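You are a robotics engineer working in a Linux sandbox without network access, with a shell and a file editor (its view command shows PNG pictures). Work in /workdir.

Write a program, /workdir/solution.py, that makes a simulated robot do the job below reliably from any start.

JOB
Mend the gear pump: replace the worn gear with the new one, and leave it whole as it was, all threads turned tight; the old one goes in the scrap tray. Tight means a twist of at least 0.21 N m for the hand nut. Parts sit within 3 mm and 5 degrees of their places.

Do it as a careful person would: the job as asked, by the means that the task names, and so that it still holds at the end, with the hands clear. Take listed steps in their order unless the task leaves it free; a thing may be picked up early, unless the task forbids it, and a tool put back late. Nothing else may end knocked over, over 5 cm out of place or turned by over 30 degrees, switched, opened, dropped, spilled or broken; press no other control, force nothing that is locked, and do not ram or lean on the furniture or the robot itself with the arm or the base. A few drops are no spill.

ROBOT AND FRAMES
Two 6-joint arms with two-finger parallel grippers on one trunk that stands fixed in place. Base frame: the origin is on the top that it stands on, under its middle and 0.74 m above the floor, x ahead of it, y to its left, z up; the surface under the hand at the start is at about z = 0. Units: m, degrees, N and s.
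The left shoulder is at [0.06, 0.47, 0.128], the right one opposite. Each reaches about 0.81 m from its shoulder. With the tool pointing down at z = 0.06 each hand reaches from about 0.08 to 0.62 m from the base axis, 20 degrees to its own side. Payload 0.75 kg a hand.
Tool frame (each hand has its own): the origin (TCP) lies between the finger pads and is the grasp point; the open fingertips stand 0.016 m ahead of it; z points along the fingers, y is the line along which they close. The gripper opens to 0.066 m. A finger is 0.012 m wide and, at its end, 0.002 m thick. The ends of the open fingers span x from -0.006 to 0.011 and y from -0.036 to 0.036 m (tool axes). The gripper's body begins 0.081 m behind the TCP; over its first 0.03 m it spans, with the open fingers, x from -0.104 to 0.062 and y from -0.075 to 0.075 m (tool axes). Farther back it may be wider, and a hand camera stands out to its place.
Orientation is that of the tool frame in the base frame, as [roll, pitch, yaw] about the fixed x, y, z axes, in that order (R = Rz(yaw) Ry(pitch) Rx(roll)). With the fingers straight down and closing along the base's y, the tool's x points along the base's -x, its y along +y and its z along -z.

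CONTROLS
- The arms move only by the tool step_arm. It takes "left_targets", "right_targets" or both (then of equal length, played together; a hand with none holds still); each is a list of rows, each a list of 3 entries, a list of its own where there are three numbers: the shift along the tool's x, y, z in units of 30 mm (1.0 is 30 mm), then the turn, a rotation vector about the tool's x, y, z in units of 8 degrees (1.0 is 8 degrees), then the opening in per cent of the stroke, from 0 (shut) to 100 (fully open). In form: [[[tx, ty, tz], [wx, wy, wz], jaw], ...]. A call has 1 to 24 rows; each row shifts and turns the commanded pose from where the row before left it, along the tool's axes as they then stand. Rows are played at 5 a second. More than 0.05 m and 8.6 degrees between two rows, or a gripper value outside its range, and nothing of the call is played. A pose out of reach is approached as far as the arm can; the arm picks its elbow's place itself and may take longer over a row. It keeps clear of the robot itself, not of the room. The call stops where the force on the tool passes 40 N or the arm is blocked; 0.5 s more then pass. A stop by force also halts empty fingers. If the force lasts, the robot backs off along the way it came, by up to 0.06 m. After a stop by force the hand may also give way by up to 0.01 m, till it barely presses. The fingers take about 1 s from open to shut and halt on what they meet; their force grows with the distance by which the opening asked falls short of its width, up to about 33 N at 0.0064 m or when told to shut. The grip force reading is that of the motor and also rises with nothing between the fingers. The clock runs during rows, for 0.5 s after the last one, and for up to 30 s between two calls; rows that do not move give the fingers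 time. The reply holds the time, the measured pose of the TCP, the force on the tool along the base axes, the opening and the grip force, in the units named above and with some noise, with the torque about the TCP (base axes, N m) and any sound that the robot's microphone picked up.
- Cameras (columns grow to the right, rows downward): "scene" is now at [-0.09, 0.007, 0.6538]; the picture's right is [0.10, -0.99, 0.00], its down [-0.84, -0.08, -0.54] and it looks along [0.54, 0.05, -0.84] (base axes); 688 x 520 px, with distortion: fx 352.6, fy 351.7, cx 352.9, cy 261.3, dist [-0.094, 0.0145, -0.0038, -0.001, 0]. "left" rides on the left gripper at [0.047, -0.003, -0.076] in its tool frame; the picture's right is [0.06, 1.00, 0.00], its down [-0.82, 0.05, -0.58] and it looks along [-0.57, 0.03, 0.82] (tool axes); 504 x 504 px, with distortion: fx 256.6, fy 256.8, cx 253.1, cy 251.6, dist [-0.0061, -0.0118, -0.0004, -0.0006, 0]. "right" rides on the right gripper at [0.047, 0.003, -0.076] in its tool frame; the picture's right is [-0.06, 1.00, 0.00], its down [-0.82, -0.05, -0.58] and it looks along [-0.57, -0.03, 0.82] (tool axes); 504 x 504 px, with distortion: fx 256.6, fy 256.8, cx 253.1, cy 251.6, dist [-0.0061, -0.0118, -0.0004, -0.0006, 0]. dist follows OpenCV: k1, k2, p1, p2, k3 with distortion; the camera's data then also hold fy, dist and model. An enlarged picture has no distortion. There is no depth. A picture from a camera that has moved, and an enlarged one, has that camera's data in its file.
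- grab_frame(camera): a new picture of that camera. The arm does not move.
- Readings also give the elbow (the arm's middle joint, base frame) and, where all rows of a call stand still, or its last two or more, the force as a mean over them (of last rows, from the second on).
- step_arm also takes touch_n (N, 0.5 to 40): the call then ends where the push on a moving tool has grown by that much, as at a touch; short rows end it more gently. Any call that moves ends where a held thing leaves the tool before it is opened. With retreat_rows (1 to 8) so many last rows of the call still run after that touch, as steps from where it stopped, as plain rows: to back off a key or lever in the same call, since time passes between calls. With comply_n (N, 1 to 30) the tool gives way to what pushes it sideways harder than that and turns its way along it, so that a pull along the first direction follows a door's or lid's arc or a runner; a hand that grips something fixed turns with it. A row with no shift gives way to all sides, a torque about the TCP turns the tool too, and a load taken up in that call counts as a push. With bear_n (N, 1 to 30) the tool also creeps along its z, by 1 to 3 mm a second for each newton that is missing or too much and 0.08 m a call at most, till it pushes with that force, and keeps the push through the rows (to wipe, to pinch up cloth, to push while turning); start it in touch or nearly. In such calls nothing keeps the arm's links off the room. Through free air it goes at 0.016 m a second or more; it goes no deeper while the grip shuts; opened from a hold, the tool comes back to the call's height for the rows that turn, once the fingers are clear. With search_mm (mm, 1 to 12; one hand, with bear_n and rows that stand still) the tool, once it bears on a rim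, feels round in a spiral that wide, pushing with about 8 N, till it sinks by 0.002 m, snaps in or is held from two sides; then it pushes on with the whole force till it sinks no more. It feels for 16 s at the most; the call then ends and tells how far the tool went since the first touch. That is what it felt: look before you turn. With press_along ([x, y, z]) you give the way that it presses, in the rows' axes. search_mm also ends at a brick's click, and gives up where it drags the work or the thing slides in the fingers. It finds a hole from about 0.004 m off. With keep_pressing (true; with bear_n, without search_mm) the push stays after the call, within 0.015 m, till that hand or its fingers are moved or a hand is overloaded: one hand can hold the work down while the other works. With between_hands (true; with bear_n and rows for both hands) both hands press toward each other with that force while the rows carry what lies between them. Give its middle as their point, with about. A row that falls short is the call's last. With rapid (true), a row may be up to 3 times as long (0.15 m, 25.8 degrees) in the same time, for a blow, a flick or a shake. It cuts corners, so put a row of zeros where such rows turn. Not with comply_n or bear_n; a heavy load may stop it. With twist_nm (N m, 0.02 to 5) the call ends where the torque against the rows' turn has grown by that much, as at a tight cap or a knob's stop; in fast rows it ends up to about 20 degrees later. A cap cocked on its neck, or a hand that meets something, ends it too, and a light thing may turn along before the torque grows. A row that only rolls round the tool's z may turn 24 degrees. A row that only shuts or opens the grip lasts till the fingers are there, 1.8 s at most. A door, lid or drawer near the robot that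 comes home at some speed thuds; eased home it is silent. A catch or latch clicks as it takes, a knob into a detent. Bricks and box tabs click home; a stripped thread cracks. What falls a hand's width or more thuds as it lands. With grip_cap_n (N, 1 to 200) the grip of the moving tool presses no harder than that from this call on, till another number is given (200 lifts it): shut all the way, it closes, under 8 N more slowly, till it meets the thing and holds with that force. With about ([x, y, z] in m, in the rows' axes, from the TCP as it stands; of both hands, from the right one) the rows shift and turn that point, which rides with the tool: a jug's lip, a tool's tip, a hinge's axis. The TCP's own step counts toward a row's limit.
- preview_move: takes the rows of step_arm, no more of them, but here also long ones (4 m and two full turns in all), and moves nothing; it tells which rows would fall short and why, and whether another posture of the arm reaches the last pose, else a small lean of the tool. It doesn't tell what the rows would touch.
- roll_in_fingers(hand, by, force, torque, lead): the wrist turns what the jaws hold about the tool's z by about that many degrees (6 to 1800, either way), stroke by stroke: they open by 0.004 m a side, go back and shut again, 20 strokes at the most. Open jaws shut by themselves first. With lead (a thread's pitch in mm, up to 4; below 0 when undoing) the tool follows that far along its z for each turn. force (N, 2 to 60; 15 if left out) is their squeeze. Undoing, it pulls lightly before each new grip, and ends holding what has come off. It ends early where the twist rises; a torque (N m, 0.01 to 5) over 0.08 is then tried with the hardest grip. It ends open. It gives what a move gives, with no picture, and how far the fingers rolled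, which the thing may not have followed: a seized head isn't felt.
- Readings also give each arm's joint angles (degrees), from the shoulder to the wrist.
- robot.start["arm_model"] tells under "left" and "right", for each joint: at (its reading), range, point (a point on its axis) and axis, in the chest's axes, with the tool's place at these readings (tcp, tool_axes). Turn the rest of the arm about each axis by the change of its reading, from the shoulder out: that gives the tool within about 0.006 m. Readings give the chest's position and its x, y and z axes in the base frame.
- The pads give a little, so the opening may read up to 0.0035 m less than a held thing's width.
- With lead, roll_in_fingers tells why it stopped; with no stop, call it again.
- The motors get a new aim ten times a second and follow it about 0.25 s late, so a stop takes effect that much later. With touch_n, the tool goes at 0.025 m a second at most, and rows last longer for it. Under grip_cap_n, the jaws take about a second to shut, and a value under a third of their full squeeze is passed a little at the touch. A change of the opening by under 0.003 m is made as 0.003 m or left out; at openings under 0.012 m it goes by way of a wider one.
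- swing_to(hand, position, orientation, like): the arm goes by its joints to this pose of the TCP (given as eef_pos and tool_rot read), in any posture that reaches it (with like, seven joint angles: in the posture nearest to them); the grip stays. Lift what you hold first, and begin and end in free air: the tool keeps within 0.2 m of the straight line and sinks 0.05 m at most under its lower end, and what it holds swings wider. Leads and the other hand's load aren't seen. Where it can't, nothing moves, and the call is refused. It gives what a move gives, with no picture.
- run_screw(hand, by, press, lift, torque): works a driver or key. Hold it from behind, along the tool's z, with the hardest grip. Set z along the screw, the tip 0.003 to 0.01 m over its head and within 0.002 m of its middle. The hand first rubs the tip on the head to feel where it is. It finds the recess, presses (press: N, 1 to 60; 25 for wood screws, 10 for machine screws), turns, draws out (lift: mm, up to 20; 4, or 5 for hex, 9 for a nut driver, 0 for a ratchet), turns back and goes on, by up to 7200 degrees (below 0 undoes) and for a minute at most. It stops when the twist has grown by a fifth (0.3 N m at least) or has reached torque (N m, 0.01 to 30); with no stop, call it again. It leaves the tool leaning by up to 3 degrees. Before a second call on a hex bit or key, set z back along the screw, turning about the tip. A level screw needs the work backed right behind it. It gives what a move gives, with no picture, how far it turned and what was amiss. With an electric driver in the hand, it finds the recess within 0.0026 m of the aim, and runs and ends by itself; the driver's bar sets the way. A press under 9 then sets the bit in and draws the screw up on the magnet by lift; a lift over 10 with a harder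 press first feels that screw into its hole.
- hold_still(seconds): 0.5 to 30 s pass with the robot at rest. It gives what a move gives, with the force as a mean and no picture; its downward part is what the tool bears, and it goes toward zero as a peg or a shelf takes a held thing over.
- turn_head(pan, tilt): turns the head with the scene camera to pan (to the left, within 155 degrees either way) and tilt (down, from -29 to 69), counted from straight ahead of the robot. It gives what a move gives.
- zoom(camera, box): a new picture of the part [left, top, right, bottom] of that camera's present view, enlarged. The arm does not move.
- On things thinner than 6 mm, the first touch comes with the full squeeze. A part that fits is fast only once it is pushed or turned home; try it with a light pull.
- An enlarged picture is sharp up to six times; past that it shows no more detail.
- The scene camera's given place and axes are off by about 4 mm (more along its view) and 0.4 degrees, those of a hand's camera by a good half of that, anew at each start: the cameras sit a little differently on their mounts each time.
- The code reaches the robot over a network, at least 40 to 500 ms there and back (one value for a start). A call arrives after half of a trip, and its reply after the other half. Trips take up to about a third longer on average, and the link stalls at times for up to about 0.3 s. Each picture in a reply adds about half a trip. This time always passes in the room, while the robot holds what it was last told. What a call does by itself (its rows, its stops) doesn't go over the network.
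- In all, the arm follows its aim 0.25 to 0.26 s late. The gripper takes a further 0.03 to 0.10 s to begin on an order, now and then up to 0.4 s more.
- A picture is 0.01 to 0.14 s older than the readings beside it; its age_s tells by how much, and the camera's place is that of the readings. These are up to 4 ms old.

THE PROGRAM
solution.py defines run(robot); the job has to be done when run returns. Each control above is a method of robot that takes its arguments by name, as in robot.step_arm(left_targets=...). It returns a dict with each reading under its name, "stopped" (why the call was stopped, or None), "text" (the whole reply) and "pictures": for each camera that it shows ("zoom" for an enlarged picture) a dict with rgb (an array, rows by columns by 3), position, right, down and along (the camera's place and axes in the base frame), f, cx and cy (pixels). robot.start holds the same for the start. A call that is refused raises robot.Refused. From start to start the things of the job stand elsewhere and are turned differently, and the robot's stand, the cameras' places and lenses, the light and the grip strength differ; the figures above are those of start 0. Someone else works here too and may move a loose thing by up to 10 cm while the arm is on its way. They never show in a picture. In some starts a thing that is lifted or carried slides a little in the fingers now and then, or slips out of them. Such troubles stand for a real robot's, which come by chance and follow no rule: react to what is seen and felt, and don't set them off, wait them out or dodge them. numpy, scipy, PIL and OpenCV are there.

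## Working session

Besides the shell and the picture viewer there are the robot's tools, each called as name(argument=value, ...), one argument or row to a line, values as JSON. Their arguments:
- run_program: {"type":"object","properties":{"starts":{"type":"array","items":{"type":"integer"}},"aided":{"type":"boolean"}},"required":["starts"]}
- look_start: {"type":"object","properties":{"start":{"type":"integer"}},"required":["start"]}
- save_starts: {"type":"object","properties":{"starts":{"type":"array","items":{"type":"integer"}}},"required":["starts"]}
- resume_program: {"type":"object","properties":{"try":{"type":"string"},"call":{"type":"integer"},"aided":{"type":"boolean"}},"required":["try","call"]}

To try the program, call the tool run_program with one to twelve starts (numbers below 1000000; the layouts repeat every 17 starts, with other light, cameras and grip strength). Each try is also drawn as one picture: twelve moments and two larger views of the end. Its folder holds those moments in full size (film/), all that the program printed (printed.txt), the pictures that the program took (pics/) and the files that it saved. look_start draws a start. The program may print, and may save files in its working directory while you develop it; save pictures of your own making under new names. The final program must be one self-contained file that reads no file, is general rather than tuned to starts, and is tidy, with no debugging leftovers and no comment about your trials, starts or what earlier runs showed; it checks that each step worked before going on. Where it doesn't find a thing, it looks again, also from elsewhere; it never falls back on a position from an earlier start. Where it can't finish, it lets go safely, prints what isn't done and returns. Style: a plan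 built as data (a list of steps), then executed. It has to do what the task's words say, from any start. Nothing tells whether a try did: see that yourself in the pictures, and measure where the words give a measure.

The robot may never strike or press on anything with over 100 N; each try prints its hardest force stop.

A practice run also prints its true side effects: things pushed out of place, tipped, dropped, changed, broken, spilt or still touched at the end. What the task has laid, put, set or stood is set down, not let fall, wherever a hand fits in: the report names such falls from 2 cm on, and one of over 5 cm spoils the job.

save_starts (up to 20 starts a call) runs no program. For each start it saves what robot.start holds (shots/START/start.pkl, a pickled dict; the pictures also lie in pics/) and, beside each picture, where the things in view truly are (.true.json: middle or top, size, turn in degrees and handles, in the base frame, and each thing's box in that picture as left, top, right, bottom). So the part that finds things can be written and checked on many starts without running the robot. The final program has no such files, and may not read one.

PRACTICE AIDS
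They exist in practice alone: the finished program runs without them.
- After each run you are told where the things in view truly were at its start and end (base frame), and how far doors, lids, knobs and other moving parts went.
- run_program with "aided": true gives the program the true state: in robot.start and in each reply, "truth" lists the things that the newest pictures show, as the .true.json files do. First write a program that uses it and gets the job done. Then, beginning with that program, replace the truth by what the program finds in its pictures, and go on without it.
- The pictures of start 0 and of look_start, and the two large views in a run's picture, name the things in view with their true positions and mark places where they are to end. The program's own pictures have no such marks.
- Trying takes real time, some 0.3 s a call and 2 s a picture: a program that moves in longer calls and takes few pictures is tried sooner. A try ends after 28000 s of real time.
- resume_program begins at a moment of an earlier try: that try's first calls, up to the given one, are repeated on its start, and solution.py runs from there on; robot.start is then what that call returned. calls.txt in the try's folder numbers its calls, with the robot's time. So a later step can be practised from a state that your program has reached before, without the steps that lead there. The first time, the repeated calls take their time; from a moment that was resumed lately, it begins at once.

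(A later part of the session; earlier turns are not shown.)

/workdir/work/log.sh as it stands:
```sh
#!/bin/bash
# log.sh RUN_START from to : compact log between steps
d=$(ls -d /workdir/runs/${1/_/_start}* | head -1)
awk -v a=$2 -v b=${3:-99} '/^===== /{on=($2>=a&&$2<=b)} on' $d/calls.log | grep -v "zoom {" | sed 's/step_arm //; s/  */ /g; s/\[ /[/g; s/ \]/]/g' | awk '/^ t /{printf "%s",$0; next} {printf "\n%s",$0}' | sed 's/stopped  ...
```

```bash
cd /workdir && work/log.sh 018_12 13 13 | grep -v "swing_to" | cut -c1-200 | grep -v "^ > \|recognise\|TRUE hand nut .46\. -0\. 8" | head -64
```

```text
===== 13 screw on the right nut
343 rows 12 d [-152.04 18.47 74.95] w [0.48 0.2 13.55] jaw 35.4 t 611.2 (1650) F [1. -2.2 5.5] M [0.36 0.18 -0.01] open 35.1 grip 0.1 q5 -36.4 tip [-104.36 -7.74 63.35] yaw -14.6 tilt [-0.66 -0.35]
 fit 116 NUT sup 0.97 n 92 [-103.92 -4.92 1.98] yaw -0.2 tilt [0.02 0.13] off [-0.33 0.07 1.98 -0.13 0.02 -0.1]
 TRUE hand nut [-104. -4. 9.] yaw -229.0 tilt 0 [0.0, 0.017]
345 rows 3 d [0.02 -4.34 33.8] w [0.63 0.68 0.23] jaw 35.4 t 613.6 (1655) F [1.5 -2.5 5.3] M [0.42 0.15 0.04] open 35.1 grip 0.1 q5 -36.1 tip [-102.49 -6.33 29.71] yaw -14.6 tilt [0.33 0.03]
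 fit 117 NUT sup 0.89 n 85 [-103.66 -4.67 2.29] yaw -0.5 tilt [0.07 -0.19] off [0.26 0.25 0.32 0.32 0.05 -0.32]
 TRUE hand nut [-104. -4. 9.] yaw -229.0 tilt 0 [0.0, 0.017]
347 rows 2 d [-3.01 2.19 -14.13] w [-0.94 -1.26 0.01] jaw 35.4 t 615.6 (1659) F [2.4 -5.4 -6.7] M [-0.16 -0.05 -0.02] open 35.1 grip 0.1 q5 -36.0 tip [-102.22 -5.1 28.9] yaw -14.6 tilt [0.55 0.08]
348 rows 4 d [2.47 -3.7 33.34] w [1.1 0.99 0.42] jaw 35.4 t 617.3 (1663) F [1.1 -3.2 6.6] M [0.43 0.06 0.] open 35.1 grip 0.0 q5 -36.6 tip [-102.34 -5.11 10.18] yaw -15.2 tilt [0.06 -0.01]
349 rows 1 d [-4.39 3.17 -9.48] w [-0.74 -0.81 -0.37] jaw 35.4 t 618.4 (1664) F [-3.5 7.9 -4.] M [-0.37 -0.21 -0.14] open 35.1 grip 0.2 q5 -36.3 tip [-102.65 -5.11 9.89] yaw -14.9 tilt [0.08 -0.]
350 rows 1 d [-0.83 0.81 -3.5] w [-0.28 -0.37 -0.12] jaw 35.4 t 619.4 (1666) F [-1.7 5.8 -3.6] M [-0.27 -0.14 -0.11] open 35.1 grip 0.1 q5 -36.3 tip [-103.95 -5.45 11.82] yaw -14.8 tilt [0.19 0.08]
351 rows 3 d [2.87 -0.11 4.41] w [0.44 0.6 0.19] jaw 0.0 t 621.1 (1669) F [-2.1 6.1 -0.2] M [-0.43 -0.13 0.] open 28.8 grip 32.9 q5 -36.4 tip [-103.93 -6.61 12.3] yaw -15.0 tilt [0.13 -0.11]
352 rows 4 d [-1.53 4.57 -28.59] w [-0.93 -0.76 0.01] jaw 0.0 t 622.7 (1674) F [-1. 1.3 -9.5] M [-0.39 -0.17 0.04] open 28.8 grip 33.2 q5 -36.6 tip [-103.69 -6.95 30.2] yaw -15.1 tilt [0.29 -0.08]
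 fit 118 NUT sup 0.93 n 74 [-103.39 -7.3 20.65] yaw -15.2 tilt [-0.02 -0.03] off [0.29 -1.07 -0.02 0. 0.02 -0.09]
 TRUE hand nut [-103. -7. 27.] yaw -229.0 tilt 0 [0.019, 0.036]
354 rows 9 d [59.27 -14.59 -77.4] w [0.35 0.91 -15.68] jaw 0.0 t 626.2 (1684) F [4.9 -11.1 3.4] M [0.43 0.23 0.] open 28.8 grip 32.9 q5 -25.0 tip [-48.48 -1.36 115.36] yaw -0.4 tilt [0.32 0.11]
 fit 119 NUT sup 0.94 n 75 [-47.95 -1.42 105.11] yaw -0.3 tilt [-0.3 -0.22] off [-0.37 -0.02 -0.31 0. 0.01 0.25]
 TRUE hand nut [-48. -1. 113.] yaw -214.0 tilt 0 [0.104, 0.121]
 fit 120 PUMP sup 0.96 n 55 [0.26 -0.12 0.09] yaw -0.0 tilt [-0.02 0.] off [0.26 -0.12 0.09 -0. -0.02 -0.04]
357 rows 1 d [0.66 -1.46 2.07] w [-0.42 -0.86 0.21] jaw 0.0 t 628.7 (1691) F [6. -12.7 0.7] M [0.39 0.2 -0.02] open 28.8 grip 32.8 q5 -24.6 tip [-47.34 -0.77 112.08] yaw -0.0 tilt [-0.27 -0.2]
358 rows 3 d [0.24 -1.22 14.29] w [0.84 1.51 0.34] jaw 0.0 t 630.3 (1695) F [1.5 -1.6 6.6] M [0.42 0.24 -0.01] open 28.8 grip 32.8 q5 -24.6 tip [-46.75 -1.08 106.79] yaw 0.0 tilt [-0.35 -0.33]
 fit 121 PUMP sup 0.98 n 42 [-0.08 -0.15 0.04] yaw 0.0 tilt [0.02 0.02] off [-0.08 -0.15 0.04 -0.02 0.02 0.02]
 fit 122 NUT sup 0.94 n 75 [-46.55 -1.05 96.65] yaw 0.5 tilt [0.34 0.21] off [0.1 0.03 -0.18 0. 0.01 0.4]
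 TRUE hand nut [-47. -1. 104.] yaw -214.0 tilt 1 [0.095, 0.113]
361 rows 1 d [-2.6 1.18 -5.68] w [-0.23 -0.49 0.74] jaw 0.0 t 632.9 (1704) F [-4.5 11.1 -4.3] M [-0.44 -0.11 0.02] open 28.8 grip 32.9 q5 -25.1 tip [-47.17 -0.33 107.52] yaw -0.6 tilt [-0.17 -0.22]
362 rows 1 d [3.12 -0.24 0.21] w [-0.1 -0.3 -0.71] jaw 0.0 t 633.9 (1706) F [2. -6.5 3.4] M [0.36 0.09 -0.03] open 28.8 grip 32.9 q5 -25.3 tip [-47.2 -0.21 107.56] yaw -0.7 tilt [-0.18 -0.12]
363 {'touch_n': 22} rows 4 d [-0.08 -1.18 15.54] w [0.39 0.87 0.04] jaw 0.0 t 635.6 (1711) F [1.1 -0.7 7.3] M [0.45 0.24 -0.06] open 28.8 grip 32.8 q5 -25.2 tip [-46.31 -0.34 97.19] yaw -0.6 tilt [-0.
 fit 123 NUT sup 0.96 n 77 [-45.85 -0.58 87.3] yaw 0.4 tilt [0.1 0.01] off [-0.37 -0.18 0.08 0. 0.02 0.55]
 TRUE hand nut [-46. -1. 95.] yaw -215.0 tilt 1 [0.086, 0.103]
365 {'touch_n': 22} rows 3 d [-0.58 -1.32 6.14] w [-0.02 -0.23 1.39] jaw 0.0 t 638.0 (1720) F [0.9 -0.4 13.3] M [0.23 0.31 0.12] open 28.8 grip 33.0 q5 -25.6 tip [-45.98 -0.02 92.96] yaw -1.1 tilt [-0
 fit 124 NUT sup 0.97 n 78 [-45.79 -0.26 83.16] yaw 0.2 tilt [0.08 0.09] off [-0.7 -0.16 0.12 0.02 0.01 0.23]
 TRUE hand nut [-46. -0. 91.] yaw -215.0 tilt 0 [0.082, 0.1]
367 rows 3 d [-0.34 2.54 -8.98] w [-0.59 -1.19 -0.6] jaw 35.4 t 640.4 (1728) F [1.5 -3. 0.7] M [0.21 0.17 0.02] open 35.7 grip 0.0 q5 -25.6 tip [-45.77 -0.29 93.19] yaw -1.2 tilt [-0.48 -0.51]
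368 rows 4 d [-0.49 2.87 -40.3] w [-0.72 -0.61 -0.11] jaw 35.4 t 642.1 (1731) F [-1.1 -0.6 -9.7] M [-0.33 -0.25 -0.06] open 35.7 grip 0.1 q5 -26.0 tip [-45.84 -0.33 125.9] yaw -1.4 tilt [-0.44 -0.39]
 fit 125 PUMP sup 0.98 n 94 [0.13 0.05 -0.15] yaw -0.0 tilt [-0. -0.11] off [0.13 0.05 -0.15 0.11 -0. -0.]
 fit 126 NUT sup 0.91 n 86 [-45.87 0.05 83.38] yaw -0.1 tilt [0.62 -0.01] off [0.13 0.05 0.21 0.01 0.62 -0.07]
 TRUE hand nut [-46. -0. 91.] yaw -215.0 tilt 0 [0.083, 0.1]
371 rows 2 d [2.19 -2.83 28.38] w [1.79 2.09 13.86] jaw 35.4 t 644.7 (1738) F [-0.8 -2.2 7.] M [0.42 0.1 0.04] open 35.7 grip 0.1 q5 -39.0 tip [-44.99 -0.33 112.56] yaw -14.5 tilt [-0.05 -0.14]
 fit 127 PUMP sup 0.98 n 43 [0.09 -0.21 0.31] yaw 0.1 tilt [-0.03 0.08] off [0.09 -0.21 0.31 -0.08 -0.03 0.07]
 fit 128 NUT sup 0.86 n 82 [-45.65 -0.07 83.56] yaw 0.2 tilt [-0.11 -0.29] off [0.35 -0.07 0.18 0.29 -0.11 0.15]
 TRUE hand nut [-46. -0. 91.] yaw -215.0 tilt 0 [0.083, 0.1]
374 rows 4 d [-0.95 -1.03 19.86] w [0.07 -0.02 0.34] jaw 35.4 t 647.8 (1745) F [0.7 -2. 6.4] M [0.36 0.24 0.07] open 35.7 grip 0.1 q5 -39.4 tip [-45.98 -0.5 92.64] yaw -14.8 tilt [0.24 0.02]
375 rows 12 d [-1.14 1.46 -7.26] w [-0.72 -0.84 -204.76] jaw 35.4 t 651.0 (1751) F [0.5 -2.3 -1.5] M [-0.06 -0.12 -0.07] open 35.7 grip 0.1 q5 164.1 tip [-46.35 -1.6 92.44] yaw -171.2 tilt [-0.05 -0.2
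376 rows 1 d [-1.75 2.56 -1.49] w [-0.26 -0.21 0.92] jaw 35.4 t 652.0 (1753) F [6. -9.4 -2.] M [-0.35 -0.28 -0.03] open 35.7 grip 0.1 q5 164.2 tip [-45.57 -0.6 92.27] yaw -171.0 tilt [0. 0.06]
377 {'twist_nm': 0.32} rows 18 d [1.31 -2.42 4.15] w [0.07 -0.03 328.93] jaw 0.0 t 656.7 (1769) F [0.5 -2.4 -0.7] M [0.49 0.09 0.08] open 27.9 grip 33.1 q5 -164.1 tip [-45.5 0.15 90.7] yaw -139.4 tilt
378 rows 17 d [0.33 0.28 -1.75] w [0.04 0.3 -329.94] jaw 35.4 t 661.2 (1777) F [1.4 -2.3 -2.8] M [-0.2 -0.09 0.] open 35.1 grip 0.1 q5 164.4 tip [-45.35 -0.99 91.33] yaw -170.9 tilt [-0.03 -0.25]
379 {'twist_nm': 0.32} rows 18 d [-0.57 -0.35 2.66] w [0.11 -0.14 330.04] jaw 0.0 t 665.8 (1794) F [1.3 -3.6 0.9] M [0.17 0.4 0.05] open 27.9 grip 32.3 q5 -163.8 tip [-45.52 0.09 89.78] yaw -139.1 til
380 rows 17 d [0.32 0.65 -1.52] w [-0.17 0.06 -329.95] jaw 35.4 t 670.4 (1805) F [1. -1.7 -0.1] M [0.25 0.1 -0.04] open 35.1 grip 0.0 q5 164.7 tip [-44.75 -1.11 90.42] yaw -170.6 tilt [-0.12 -0.26]
381 rows 1 d [1.69 2.69 3.39] w [-0.42 -0.86 0.48] jaw 35.4 t 671.5 (1807) F [-4.3 11.6 -3.7] M [-0.49 -0.11 -0.02] open 35.1 grip 0.0 q5 165.1 tip [-46.1 1.61 90.55] yaw -170.5 tilt [-0.02 -0.13]
382 rows 1 d [-0.41 -4.01 0.3] w [0.01 0.11 -0.15] jaw 35.4 t 672.6 (1809) F [-6.8 10.7 -3.6] M [-0.44 -0.11 0.04] open 35.1 grip 0.1 q5 164.8 tip [-46.04 -0.68 90.16] yaw -170.5 tilt [-0.03 -0.14]
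383 {'twist_nm': 0.32} rows 18 d [-1.29 1.23 -0.95] w [0.37 0.57 329.73] jaw 0.0 t 678.5 (1826) F [1.9 -5.8 3.9] M [0.65 0.01 0.03] open 28.1 grip 33.2 q5 -164.2 tip [-45.72 -0.39 88.65] yaw -139.5 ti
384 rows 17 d [-0.03 0. -1.55] w [-0.09 0.13 -330.04] jaw 35.4 t 683.0 (1837) F [1.1 -3. -1.4] M [-0.06 -0.11 -0.07] open 35.1 grip 0.1 q5 164.6 tip [-45.47 -1.53 89.16] yaw -170.6 tilt [-0.12 -0.27]
385 rows 1 d [1.52 2.42 2.46] w [-0.42 -0.73 0.38] jaw 35.4 t 684.1 (1839) F [-2.8 7.6 -4.4] M [-0.39 -0.26 -0.1] open 35.1 grip 0.0 q5 164.8 tip [-45.52 -0.03 89.3] yaw -170.3 tilt [-0.19 0.13]
386 {'twist_nm': 0.32} rows 18 d [-2.11 -1.86 0.02] w [0.17 0.63 329.52] jaw 0.0 t 690.7 (1862) F [3.1 -8. 5.] M [0.5 0.22 0.1] open 28.1 grip 33.0 q5 -164.2 tip [-45.25 0.14 87.65] yaw -139.4 tilt [0
387 rows 17 d [0.79 -0.06 -1.36] w [0.22 0.2 -329.93] jaw 35.4 t 695.2 (1871) F [0.6 -0.6 -1.] M [0.13 0.06 -0.03] open 35.1 grip 0.0 q5 164.0 tip [-44.53 -1.72 88.84] yaw -171.2 tilt [0.05 -0.25]
388 rows 1 d [2.04 2.51 4.77] w [-0.38 -0.67 1.09] jaw 35.4 t 696.3 (1873) F [-2.6 7.2 0.7] M [0.29 0.03 0.03] open 35.1 grip 0.1 q5 164.4 tip [-45.45 -0.25 87.99] yaw -170.8 tilt [0.02 0.06]
389 {'twist_nm': 0.32} rows 18 d [-2.61 -2.05 -2.08] w [0.22 0.44 329.04] jaw 0.0 t 701.8 (1891) F [1.1 -3.5 0.] M [0.5 0.1 0.08] open 28.1 grip 32.8 q5 -164.3 tip [-45.49 -0.09 85.28] yaw -139.6 tilt
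390 rows 17 d [0.65 0.08 -1.53] w [0.03 0.3 -329.95] jaw 35.4 t 706.4 (1901) F [-1.5 1.7 -4.4] M [-0.21 -0.14 -0.1] open 35.1 grip 0.0 q5 164.2 tip [-45.5 -1.24 86.29] yaw -171.2 tilt [0.05 -0.15]
391 {'twist_nm': 0.32} rows 18 d [-0.32 -0.54 3.26] w [0.03 -0.22 330.15] jaw 0.0 t 711.0 (1918) F [-2.2 -0.1 0.4] M [0.33 0.14 0.03] open 28.1 grip 32.7 q5 -164.6 tip [-45.51 -0.07 84.43] yaw -140.0 
392 rows 17 d [-0.01 0.67 -2.41] w [-0.14 0.17 -330.06] jaw 35.4 t 715.5 (1929) F [-2.1 2.2 -5.] M [-0.35 -0.18 0.] open 35.3 grip 0.1 q5 164.0 tip [-45.55 -1.06 85.6] yaw -171.3 tilt [-0.06 -0.18]
393 {'twist_nm': 0.32} rows 24 d [-0.35 -0.36 3.09] w [0.04 -0.12 200.35] jaw 0.0 t 721.4 (1955) F [-0.4 -4.1 4.8] M [0.56 0.32 0.3] open 28.1 grip 33.1 q5 -34.3 tip [-45.34 0.06 84.44] yaw -9.5 tilt 
394 {'twist_nm': 0.32} rows 13 d [0. 0. 0.] w [0. 0. 129.61] jaw 0.0 t 726.4 (2002) F [1.2 -1. 1.3] M [0.06 0.13 -0.02] open 0.0 grip 24.7 q5 -143.0 tip [-52.51 -16.93 86.97] yaw -117.9 tilt [-1.96 -2
 STOP row 11 (left hand): the held thing left the tool
```

```bash
cd /workdir && work/log.sh 018_1 8 8 | grep -v "swing_to" | cut -c1-200 | head -60; work/log.sh 018_10 7 7 | cut -c1-200 | sed -n '22,70p'
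```

```text
===== 8 put in the new gear
 > take
 > locate
 > inspect
 > travel
179 rows 10 d [113.91 -135.11 11.39] w [-0.32 0.71 16.84] jaw 26.0 t 333.5 (833) F [0.8 -4.1 6.] M [0.25 -0.05 0.] open 25.5 grip 0.0 q5 -14.1 tip [-72.73 213.01 97.19] yaw -15.0 tilt [-0.89 -0.07]
 fit 51 GEAR sup 0.06 n 12 [-62.72 201.86 -4.35] yaw -6.1 tilt [0.57 0.56] off [5.41 -11.26 -4.35 -0.63 0.49 2.95]
 recognise new gear False
 TRUE new gear [4. -111. 25.] yaw -177.0 tilt 0 [0.0, 0.05]
 > inspect
 > travel
181 rows 19 d [432.35 91.04 -6.08] w [-1.37 -1.94 0.09] jaw 26.0 t 338.9 (844) F [1.2 -0.9 6.2] M [-0.17 0.17 0.05] open 25.5 grip 0.1 q5 -139.1 tip [309.07 4.49 99.33] yaw -15.1 tilt [0.89 -0.85]
 fit 52 GEAR sup 0.07 n 14 [320.38 5.61 -4.96] yaw -18.5 tilt [0.02 -0.24] off [8.98 3.35 -4.96 0.22 0.1 -0.53]
 recognise new gear False
 TRUE new gear [4. -111. 25.] yaw -177.0 tilt 0 [0.0, 0.05]
 > travel
183 rows 15 d [-306.03 58.96 -113.75] w [1.48 1.01 -14.62] jaw 26.0 t 343.5 (853) F [-8.5 8.2 -8.] M [-0.17 -0.29 -0.05] open 25.5 grip 0.1 q5 -49.1 tip [2.56 1.19 208.77] yaw -0.4 tilt [-0.68 -0.51]
184 grab_frame {'camera': 'left'}
 > inspect
 > travel
186 rows 10 d [20.59 112.98 114.38] w [-0.09 -0.31 14.62] jaw 26.0 t 347.3 (860) F [1.5 -1.1 5.3] M [0.18 0.21 0.] open 25.5 grip 0.1 q5 -75.9 tip [-0.04 -111.15 98.31] yaw -15.1 tilt [-0.55 -1.1]
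 fit 53 GEAR sup 0.98 n 195 [-1.79 -110.79 2.48] yaw 3.3 tilt [0.18 -0.07] off [-6.1 0.17 2.48 0.08 0.17 -1.23]
 recognise new gear True
 TRUE new gear [4. -111. 25.] yaw -177.0 tilt 0 [0.0, 0.05]
 > reach_round
188 rows 3 d [-6.21 0.75 41.43] w [1.23 0.29 -0.11] jaw 26.0 t 349.4 (866) F [2.5 -0.7 6.1] M [0.24 0.22 -0.05] open 25.5 grip 0.0 q5 -75.4 tip [-4.7 -109.27 57.34] yaw -15.2 tilt [0.1 0.15]
 fit 54 GEAR sup 0.00 n 0 [-1.79 -110.79 2.48] yaw 3.3 tilt [0.18 -0.07] off [0. 0. 0. 0. 0. 0.]
 recognise new gear False
 TRUE new gear [-75. -121. 21.] yaw -173.0 tilt 62 [-0.007, 0.048]
PRINT put in the new gear: a part is no longer where it was
 > recover
 > let_go
190 rows 3 d [1.11 2.48 -7.71] w [-1.17 -0.1 -0.03] jaw 31.5 t 351.7 (870) F [-3.6 2. -3.4] M [-0.11 -0.25 0.06] open 31.8 grip 0.0 q5 -75.4 tip [-4.79 -108.95 56.35] yaw -15.2 tilt [0.13 0.25]
191 rows 5 d [-1.86 -1.26 -67.58] w [-0.98 -0.46 0.24] jaw 31.5 t 353.6 (874) F [0.2 -1. -9.5] M [-0.05 -0.27 -0.02] open 31.8 grip 0.0 q5 -75.4 tip [-3.92 -108.86 114.54] yaw -15.2 tilt [0.38 0.48]
 > take
 > locate
 > inspect
 > travel
192 rows 5 d [0.83 1.26 33.62] w [0.89 0.26 -0.08] jaw 26.0 t 355.4 (876) F [0.9 -0.4 6.] M [0.11 0.34 0.01] open 25.5 grip 0.2 q5 -75.5 tip [-5.75 -111.92 98.84] yaw -15.4 tilt [-0.51 -0.91]
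 fit 55 GEAR sup 0.00 n 0 [-1.79 -110.79 -0.] yaw 3.3 tilt [0. -0.] off [0. 0. 0. 0. 0. 0.]
 recognise new gear False
 TRUE new gear [-75. -121. 21.] yaw -173.0 tilt 62 [-0.007, 0.048]
 > inspect
 > travel
195 rows 7 d [-72.78 27.88 1.43] w [0.1 0.15 0.06] jaw 26.0 t 358.8 (884) F [2. -1.1 5.3] M [0.26 0.19 -0.05] open 25.5 grip 0.0 q5 -66.7 tip [-84.54 -118.7 98.68] yaw -15.2 tilt [-0.56 -0.94]
 fit 56 GEAR sup 0.29 n 57 [-80.93 -120.75 1.98] yaw 8.3 tilt [-1.63 0.97] off [-1.83 -4.42 1.98 -1.19 -1.48 0.49]
 recognise new gear False
 TRUE new gear [-75. -121. 21.] yaw -173.0 tilt 62 [-0.007, 0.048]
 > travel
197 rows 9 d [78.03 -23.9 -116.62] w [-0.12 -0.07 -14.69] jaw 26.0 t 362.1 (889) F [3.4 -2.9 -6.1] M [-0.15 -0.28 -0.01] open 25.5 grip 0.1 q5 -61.3 tip [-1.18 -111.67 196.18] yaw -0.6 tilt [0.73 0.98
198 grab_frame {'camera': 'left'}
 > travel
200 rows 9 d [-105.39 -95.55 2.75] w [0.12 0.51 -0.01] jaw 26.0 t 365.8 (896) F [-2.3 3.3 -7.] M [-0.02 0.05 -0.05] open 25.5 grip 0.0 q5 -38.5 tip [-98.48 -11.83 200.31] yaw -0.1 tilt [0.68 0.48]
201 grab_frame {'camera': 'left'}
 > travel
203 rows 14 d [284.85 89.59 -2.86] w [-0.52 -1.06 0.04] jaw 26.0 t 370.3 (905) F [-12. -0.7 -5.3] M [0.09 0.16 0.01] open 25.5 grip 0.1 q5 -90.5 tip [177.84 -108.62 206.47] yaw -0.4 tilt [0.12 -0.34]
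204 grab_frame {'camera': 'left'}
PRINT put in the new gear: a part is nowhere to be seen
 > recover
 fit 47 GEAR sup 0.96 n 104 [-16.62 -1.53 53.71] yaw -18.2 tilt [0.09 -0.27] off [-0.48 -0.37 0.77 0.39 0.18 -0.08]
 recognise worn gear True
 TRUE worn gear [-17. -1. 78.] yaw -162.0 tilt 0 [0.053, 0.103]
 > locate
 > inspect
 > travel
167 rows 13 d [-206.22 -42.96 -61.39] w [-0.11 -1.28 -1.1] jaw 0.0 t 298.8 (750) F [-3.3 17. -6.3] M [-0.38 -0.08 -0.06] open 10.6 grip 32.8 q5 -27.9 tip [-207.7 91.89 147.4] yaw -14.3 tilt [-0.34 -0.
 fit 48 TRAY sup 0.64 n 75 [-204.01 89.26 1.79] yaw -75.6 tilt [0.3 0.37] off [5.3 3.64 1.79 -0.38 -0.29 0.9]
 recognise tray False
 TRUE scrap tray [-207. 82. 4.] yaw -166.0 tilt None None
 TRUE scrap tray [-207. 82. 18.] yaw -166.0 tilt 0 [0.0, 0.035]
 > travel
169 rows 12 d [225.5 71.52 -48.56] w [0.62 2.49 -15.43] jaw 0.0 t 302.6 (760) F [8. -10.5 3.8] M [-0.14 -0.04 0.01] open 10.6 grip 32.7 q5 -43.0 tip [-3.81 -0.53 202.79] yaw 0.6 tilt [-0.04 -0.41]
170 grab_frame {'camera': 'left'}
 > travel
172 rows 9 d [100.63 68.77 9.09] w [1.21 1.53 0.09] jaw 0.0 t 305.8 (768) F [-9.5 2.8 -6.9] M [-0.09 -0.17 0.04] open 10.6 grip 33.4 q5 -68.0 tip [102.02 -66.07 207.13] yaw 0.8 tilt [-0.12 -0.86]
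173 grab_frame {'camera': 'left'}
 > travel
175 rows 11 d [-203.7 -3.36 -10.82] w [-1.28 -1.85 -0.34] jaw 0.0 t 309.4 (778) F [-9.4 13. -9.3] M [-0.24 -0.28 -0.05] open 10.6 grip 33.5 q5 -40.1 tip [-97.32 -70.85 206.98] yaw 1.1 tilt [-0.5 -0.73
176 grab_frame {'camera': 'left'}
 > travel
178 rows 10 d [2.59 -166.8 -12.79] w [-0.34 -1.76 0.17] jaw 0.0 t 312.8 (787) F [5.3 -13.1 5.] M [0.38 0.07 -0.02] open 10.6 grip 33.5 q5 -17.2 tip [-103.45 96.31 203.07] yaw 0.7 tilt [0.46 -0.04]
179 grab_frame {'camera': 'left'}
 > travel
181 rows 15 d [286.42 100.08 17.81] w [2.67 4.26 -0.07] jaw 0.0 t 317.2 (799) F [-6.2 -1.4 -3.4] M [0.09 0.35 0.05] open 10.6 grip 32.9 q5 -82.4 tip [180.31 4.3 206.] yaw 0.9 tilt [0.23 -0.88]
182 grab_frame {'camera': 'left'}
PRINT put the worn gear in the scrap tray: a part is nowhere to be seen
 > recover
 > take
184 rows 4 d [1.54 -0.19 -20.75] w [-0.32 0.19 -0.57] jaw 0.0 t 319.4 (805) F [-8.5 3. -10.1] M [-0.08 -0.39 -0.04] open 10.6 grip 32.9 q5 -82.2 tip [180.39 4.37 225.44] yaw 1.1 tilt [0.17 -1.16]
 > check_grip
 fit 49 GEAR sup 0.95 n 103 [184.11 3.65 191.11] yaw -2.7 tilt [0.12 0.95] off [0.03 -0.33 0.68 -0.34 0.15 0.07]
 recognise worn gear True
 TRUE worn gear [184. -2. 216.] yaw -147.0 tilt 1 [0.19, 0.241]
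 > locate
 > inspect
 > travel
187 rows 18 d [-407.18 -56.06 56.96] w [-2.85 -4.69 16.11] jaw 0.0 t 324.7 (819) F [-2.5 16.3 -5.5] M [-0.1 -0.02 -0.06] open 10.6 grip 32.9 q5 -27.8 tip [-206.26 91.16 146.62] yaw -13.9 tilt [-0.62 -
 fit 50 TRAY sup 0.71 n 83 [-203.52 87.17 0.97] yaw -75.6 tilt [0.48 -0.08] off [7.44 3.63 0.97 -0.44 0.19 0.94]
 recognise tray False
 TRUE scrap tray [-207. 82. 4.] yaw -166.0 tilt None None
 TRUE scrap tray [-207. 82. 18.] yaw -166.0 tilt 0 [0.0, 0.035]
 > travel
189 rows 12 d [225.26 72.02 -49.16] w [0.58 2.49 -15.43] jaw 0.0 t 328.6 (828) F [8.1 -10.3 4.] M [-0.05 -0.05 0.01] open 10.6 grip 33.6 q5 -43.3 tip [-1.38 -1.59 206.09] yaw 0.8 tilt [-0.05 -0.43]
190 grab_frame {'camera': 'left'}
 > travel
192 rows 9 d [100.46 69. 9.17] w [1.21 1.53 0.09] jaw 0.0 t 331.8 (837) F [-10.7 3. -6.7] M [0.1 0.39 0.03] open 10.6 grip 33.1 q5 -67.7 tip [100.97 -65.15 206.] yaw 0.7 tilt [0.07 -0.53]
193 grab_frame {'camera': 'left'}
 > travel
```

View /workdir/runs/018_start1/film.png

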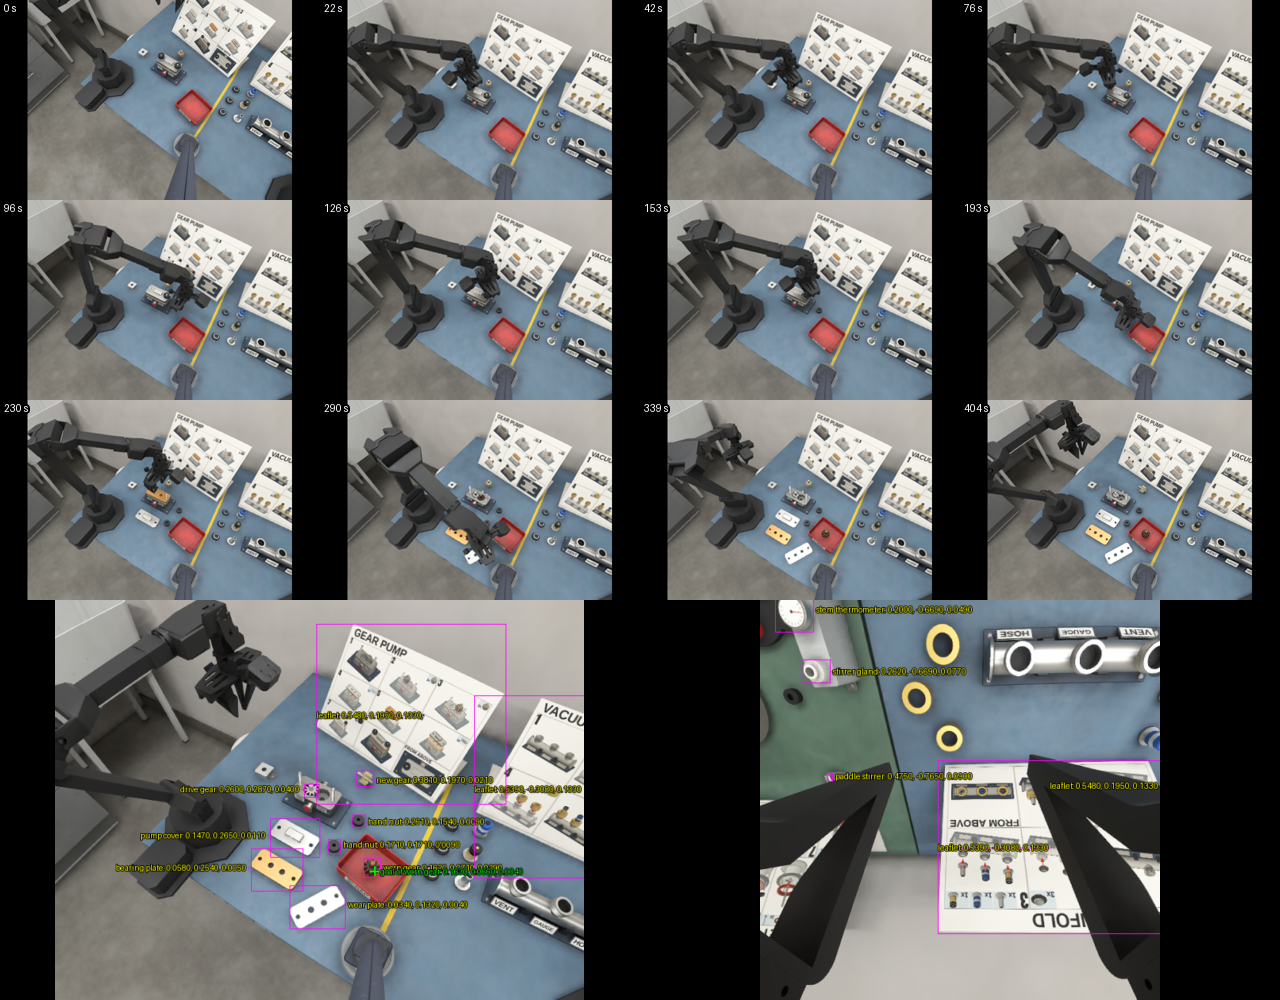

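```bash
cd /workdir && wc -l src/*.py work/*.py && ls runs
```

```text
    75 src/10_geom.py
   149 src/20_solids.py
    61 src/25_parts.py
   219 src/30_view.py
   223 src/40_arm.py
    74 src/50_eye.py
    75 src/55_things.py
   276 src/60_bench.py
   250 src/70_fitter.py
    48 src/90_plan.py
    22 work/ba.py
   107 work/dev.py
    47 work/dev_head.py
    46 work/dims.py
    12 work/fits.py
    18 work/j1.py
     2 work/j2.py
    29 work/j3.py
    26 work/lib.py
    10 work/mont.py
     9 work/show.py
     4 work/sub.py
    16 work/t1.py
    30 work/t10.py
     7 work/t11.py
    32 work/t12.py
    21 work/t2.py
    27 work/t20.py
    13 work/t21.py
    19 work/t22.py
    26 work/t3.py
    31 work/t4.py
    31 work/t5.py
    19 work/t6.py
    42 work/t7.py
     6 work/t8.py
    12 work/t9.py
    14 work/x1.py
    30 work/x2.py
    34 work/x3.py
    55 work/x4.py
    18 work/x5.py
  2265 total
002_start0
003_start0
004_start3
005_start1
005_start5
006_start5
007_start3
008_start3
009_start3
010_start3
011_start3
012_start3
013_start0
013_start1
013_start2
013_start4
013_start5
013_start6
013_start7
013_start8
014_start0
014_start1
014_start3
014_start8
015_start0
015_start12
015_start3
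015_start5
016_start1
016_start12
016_start3
016_start7
017_start1
017_start3
018_start1
018_start10
018_start12
018_start9
```

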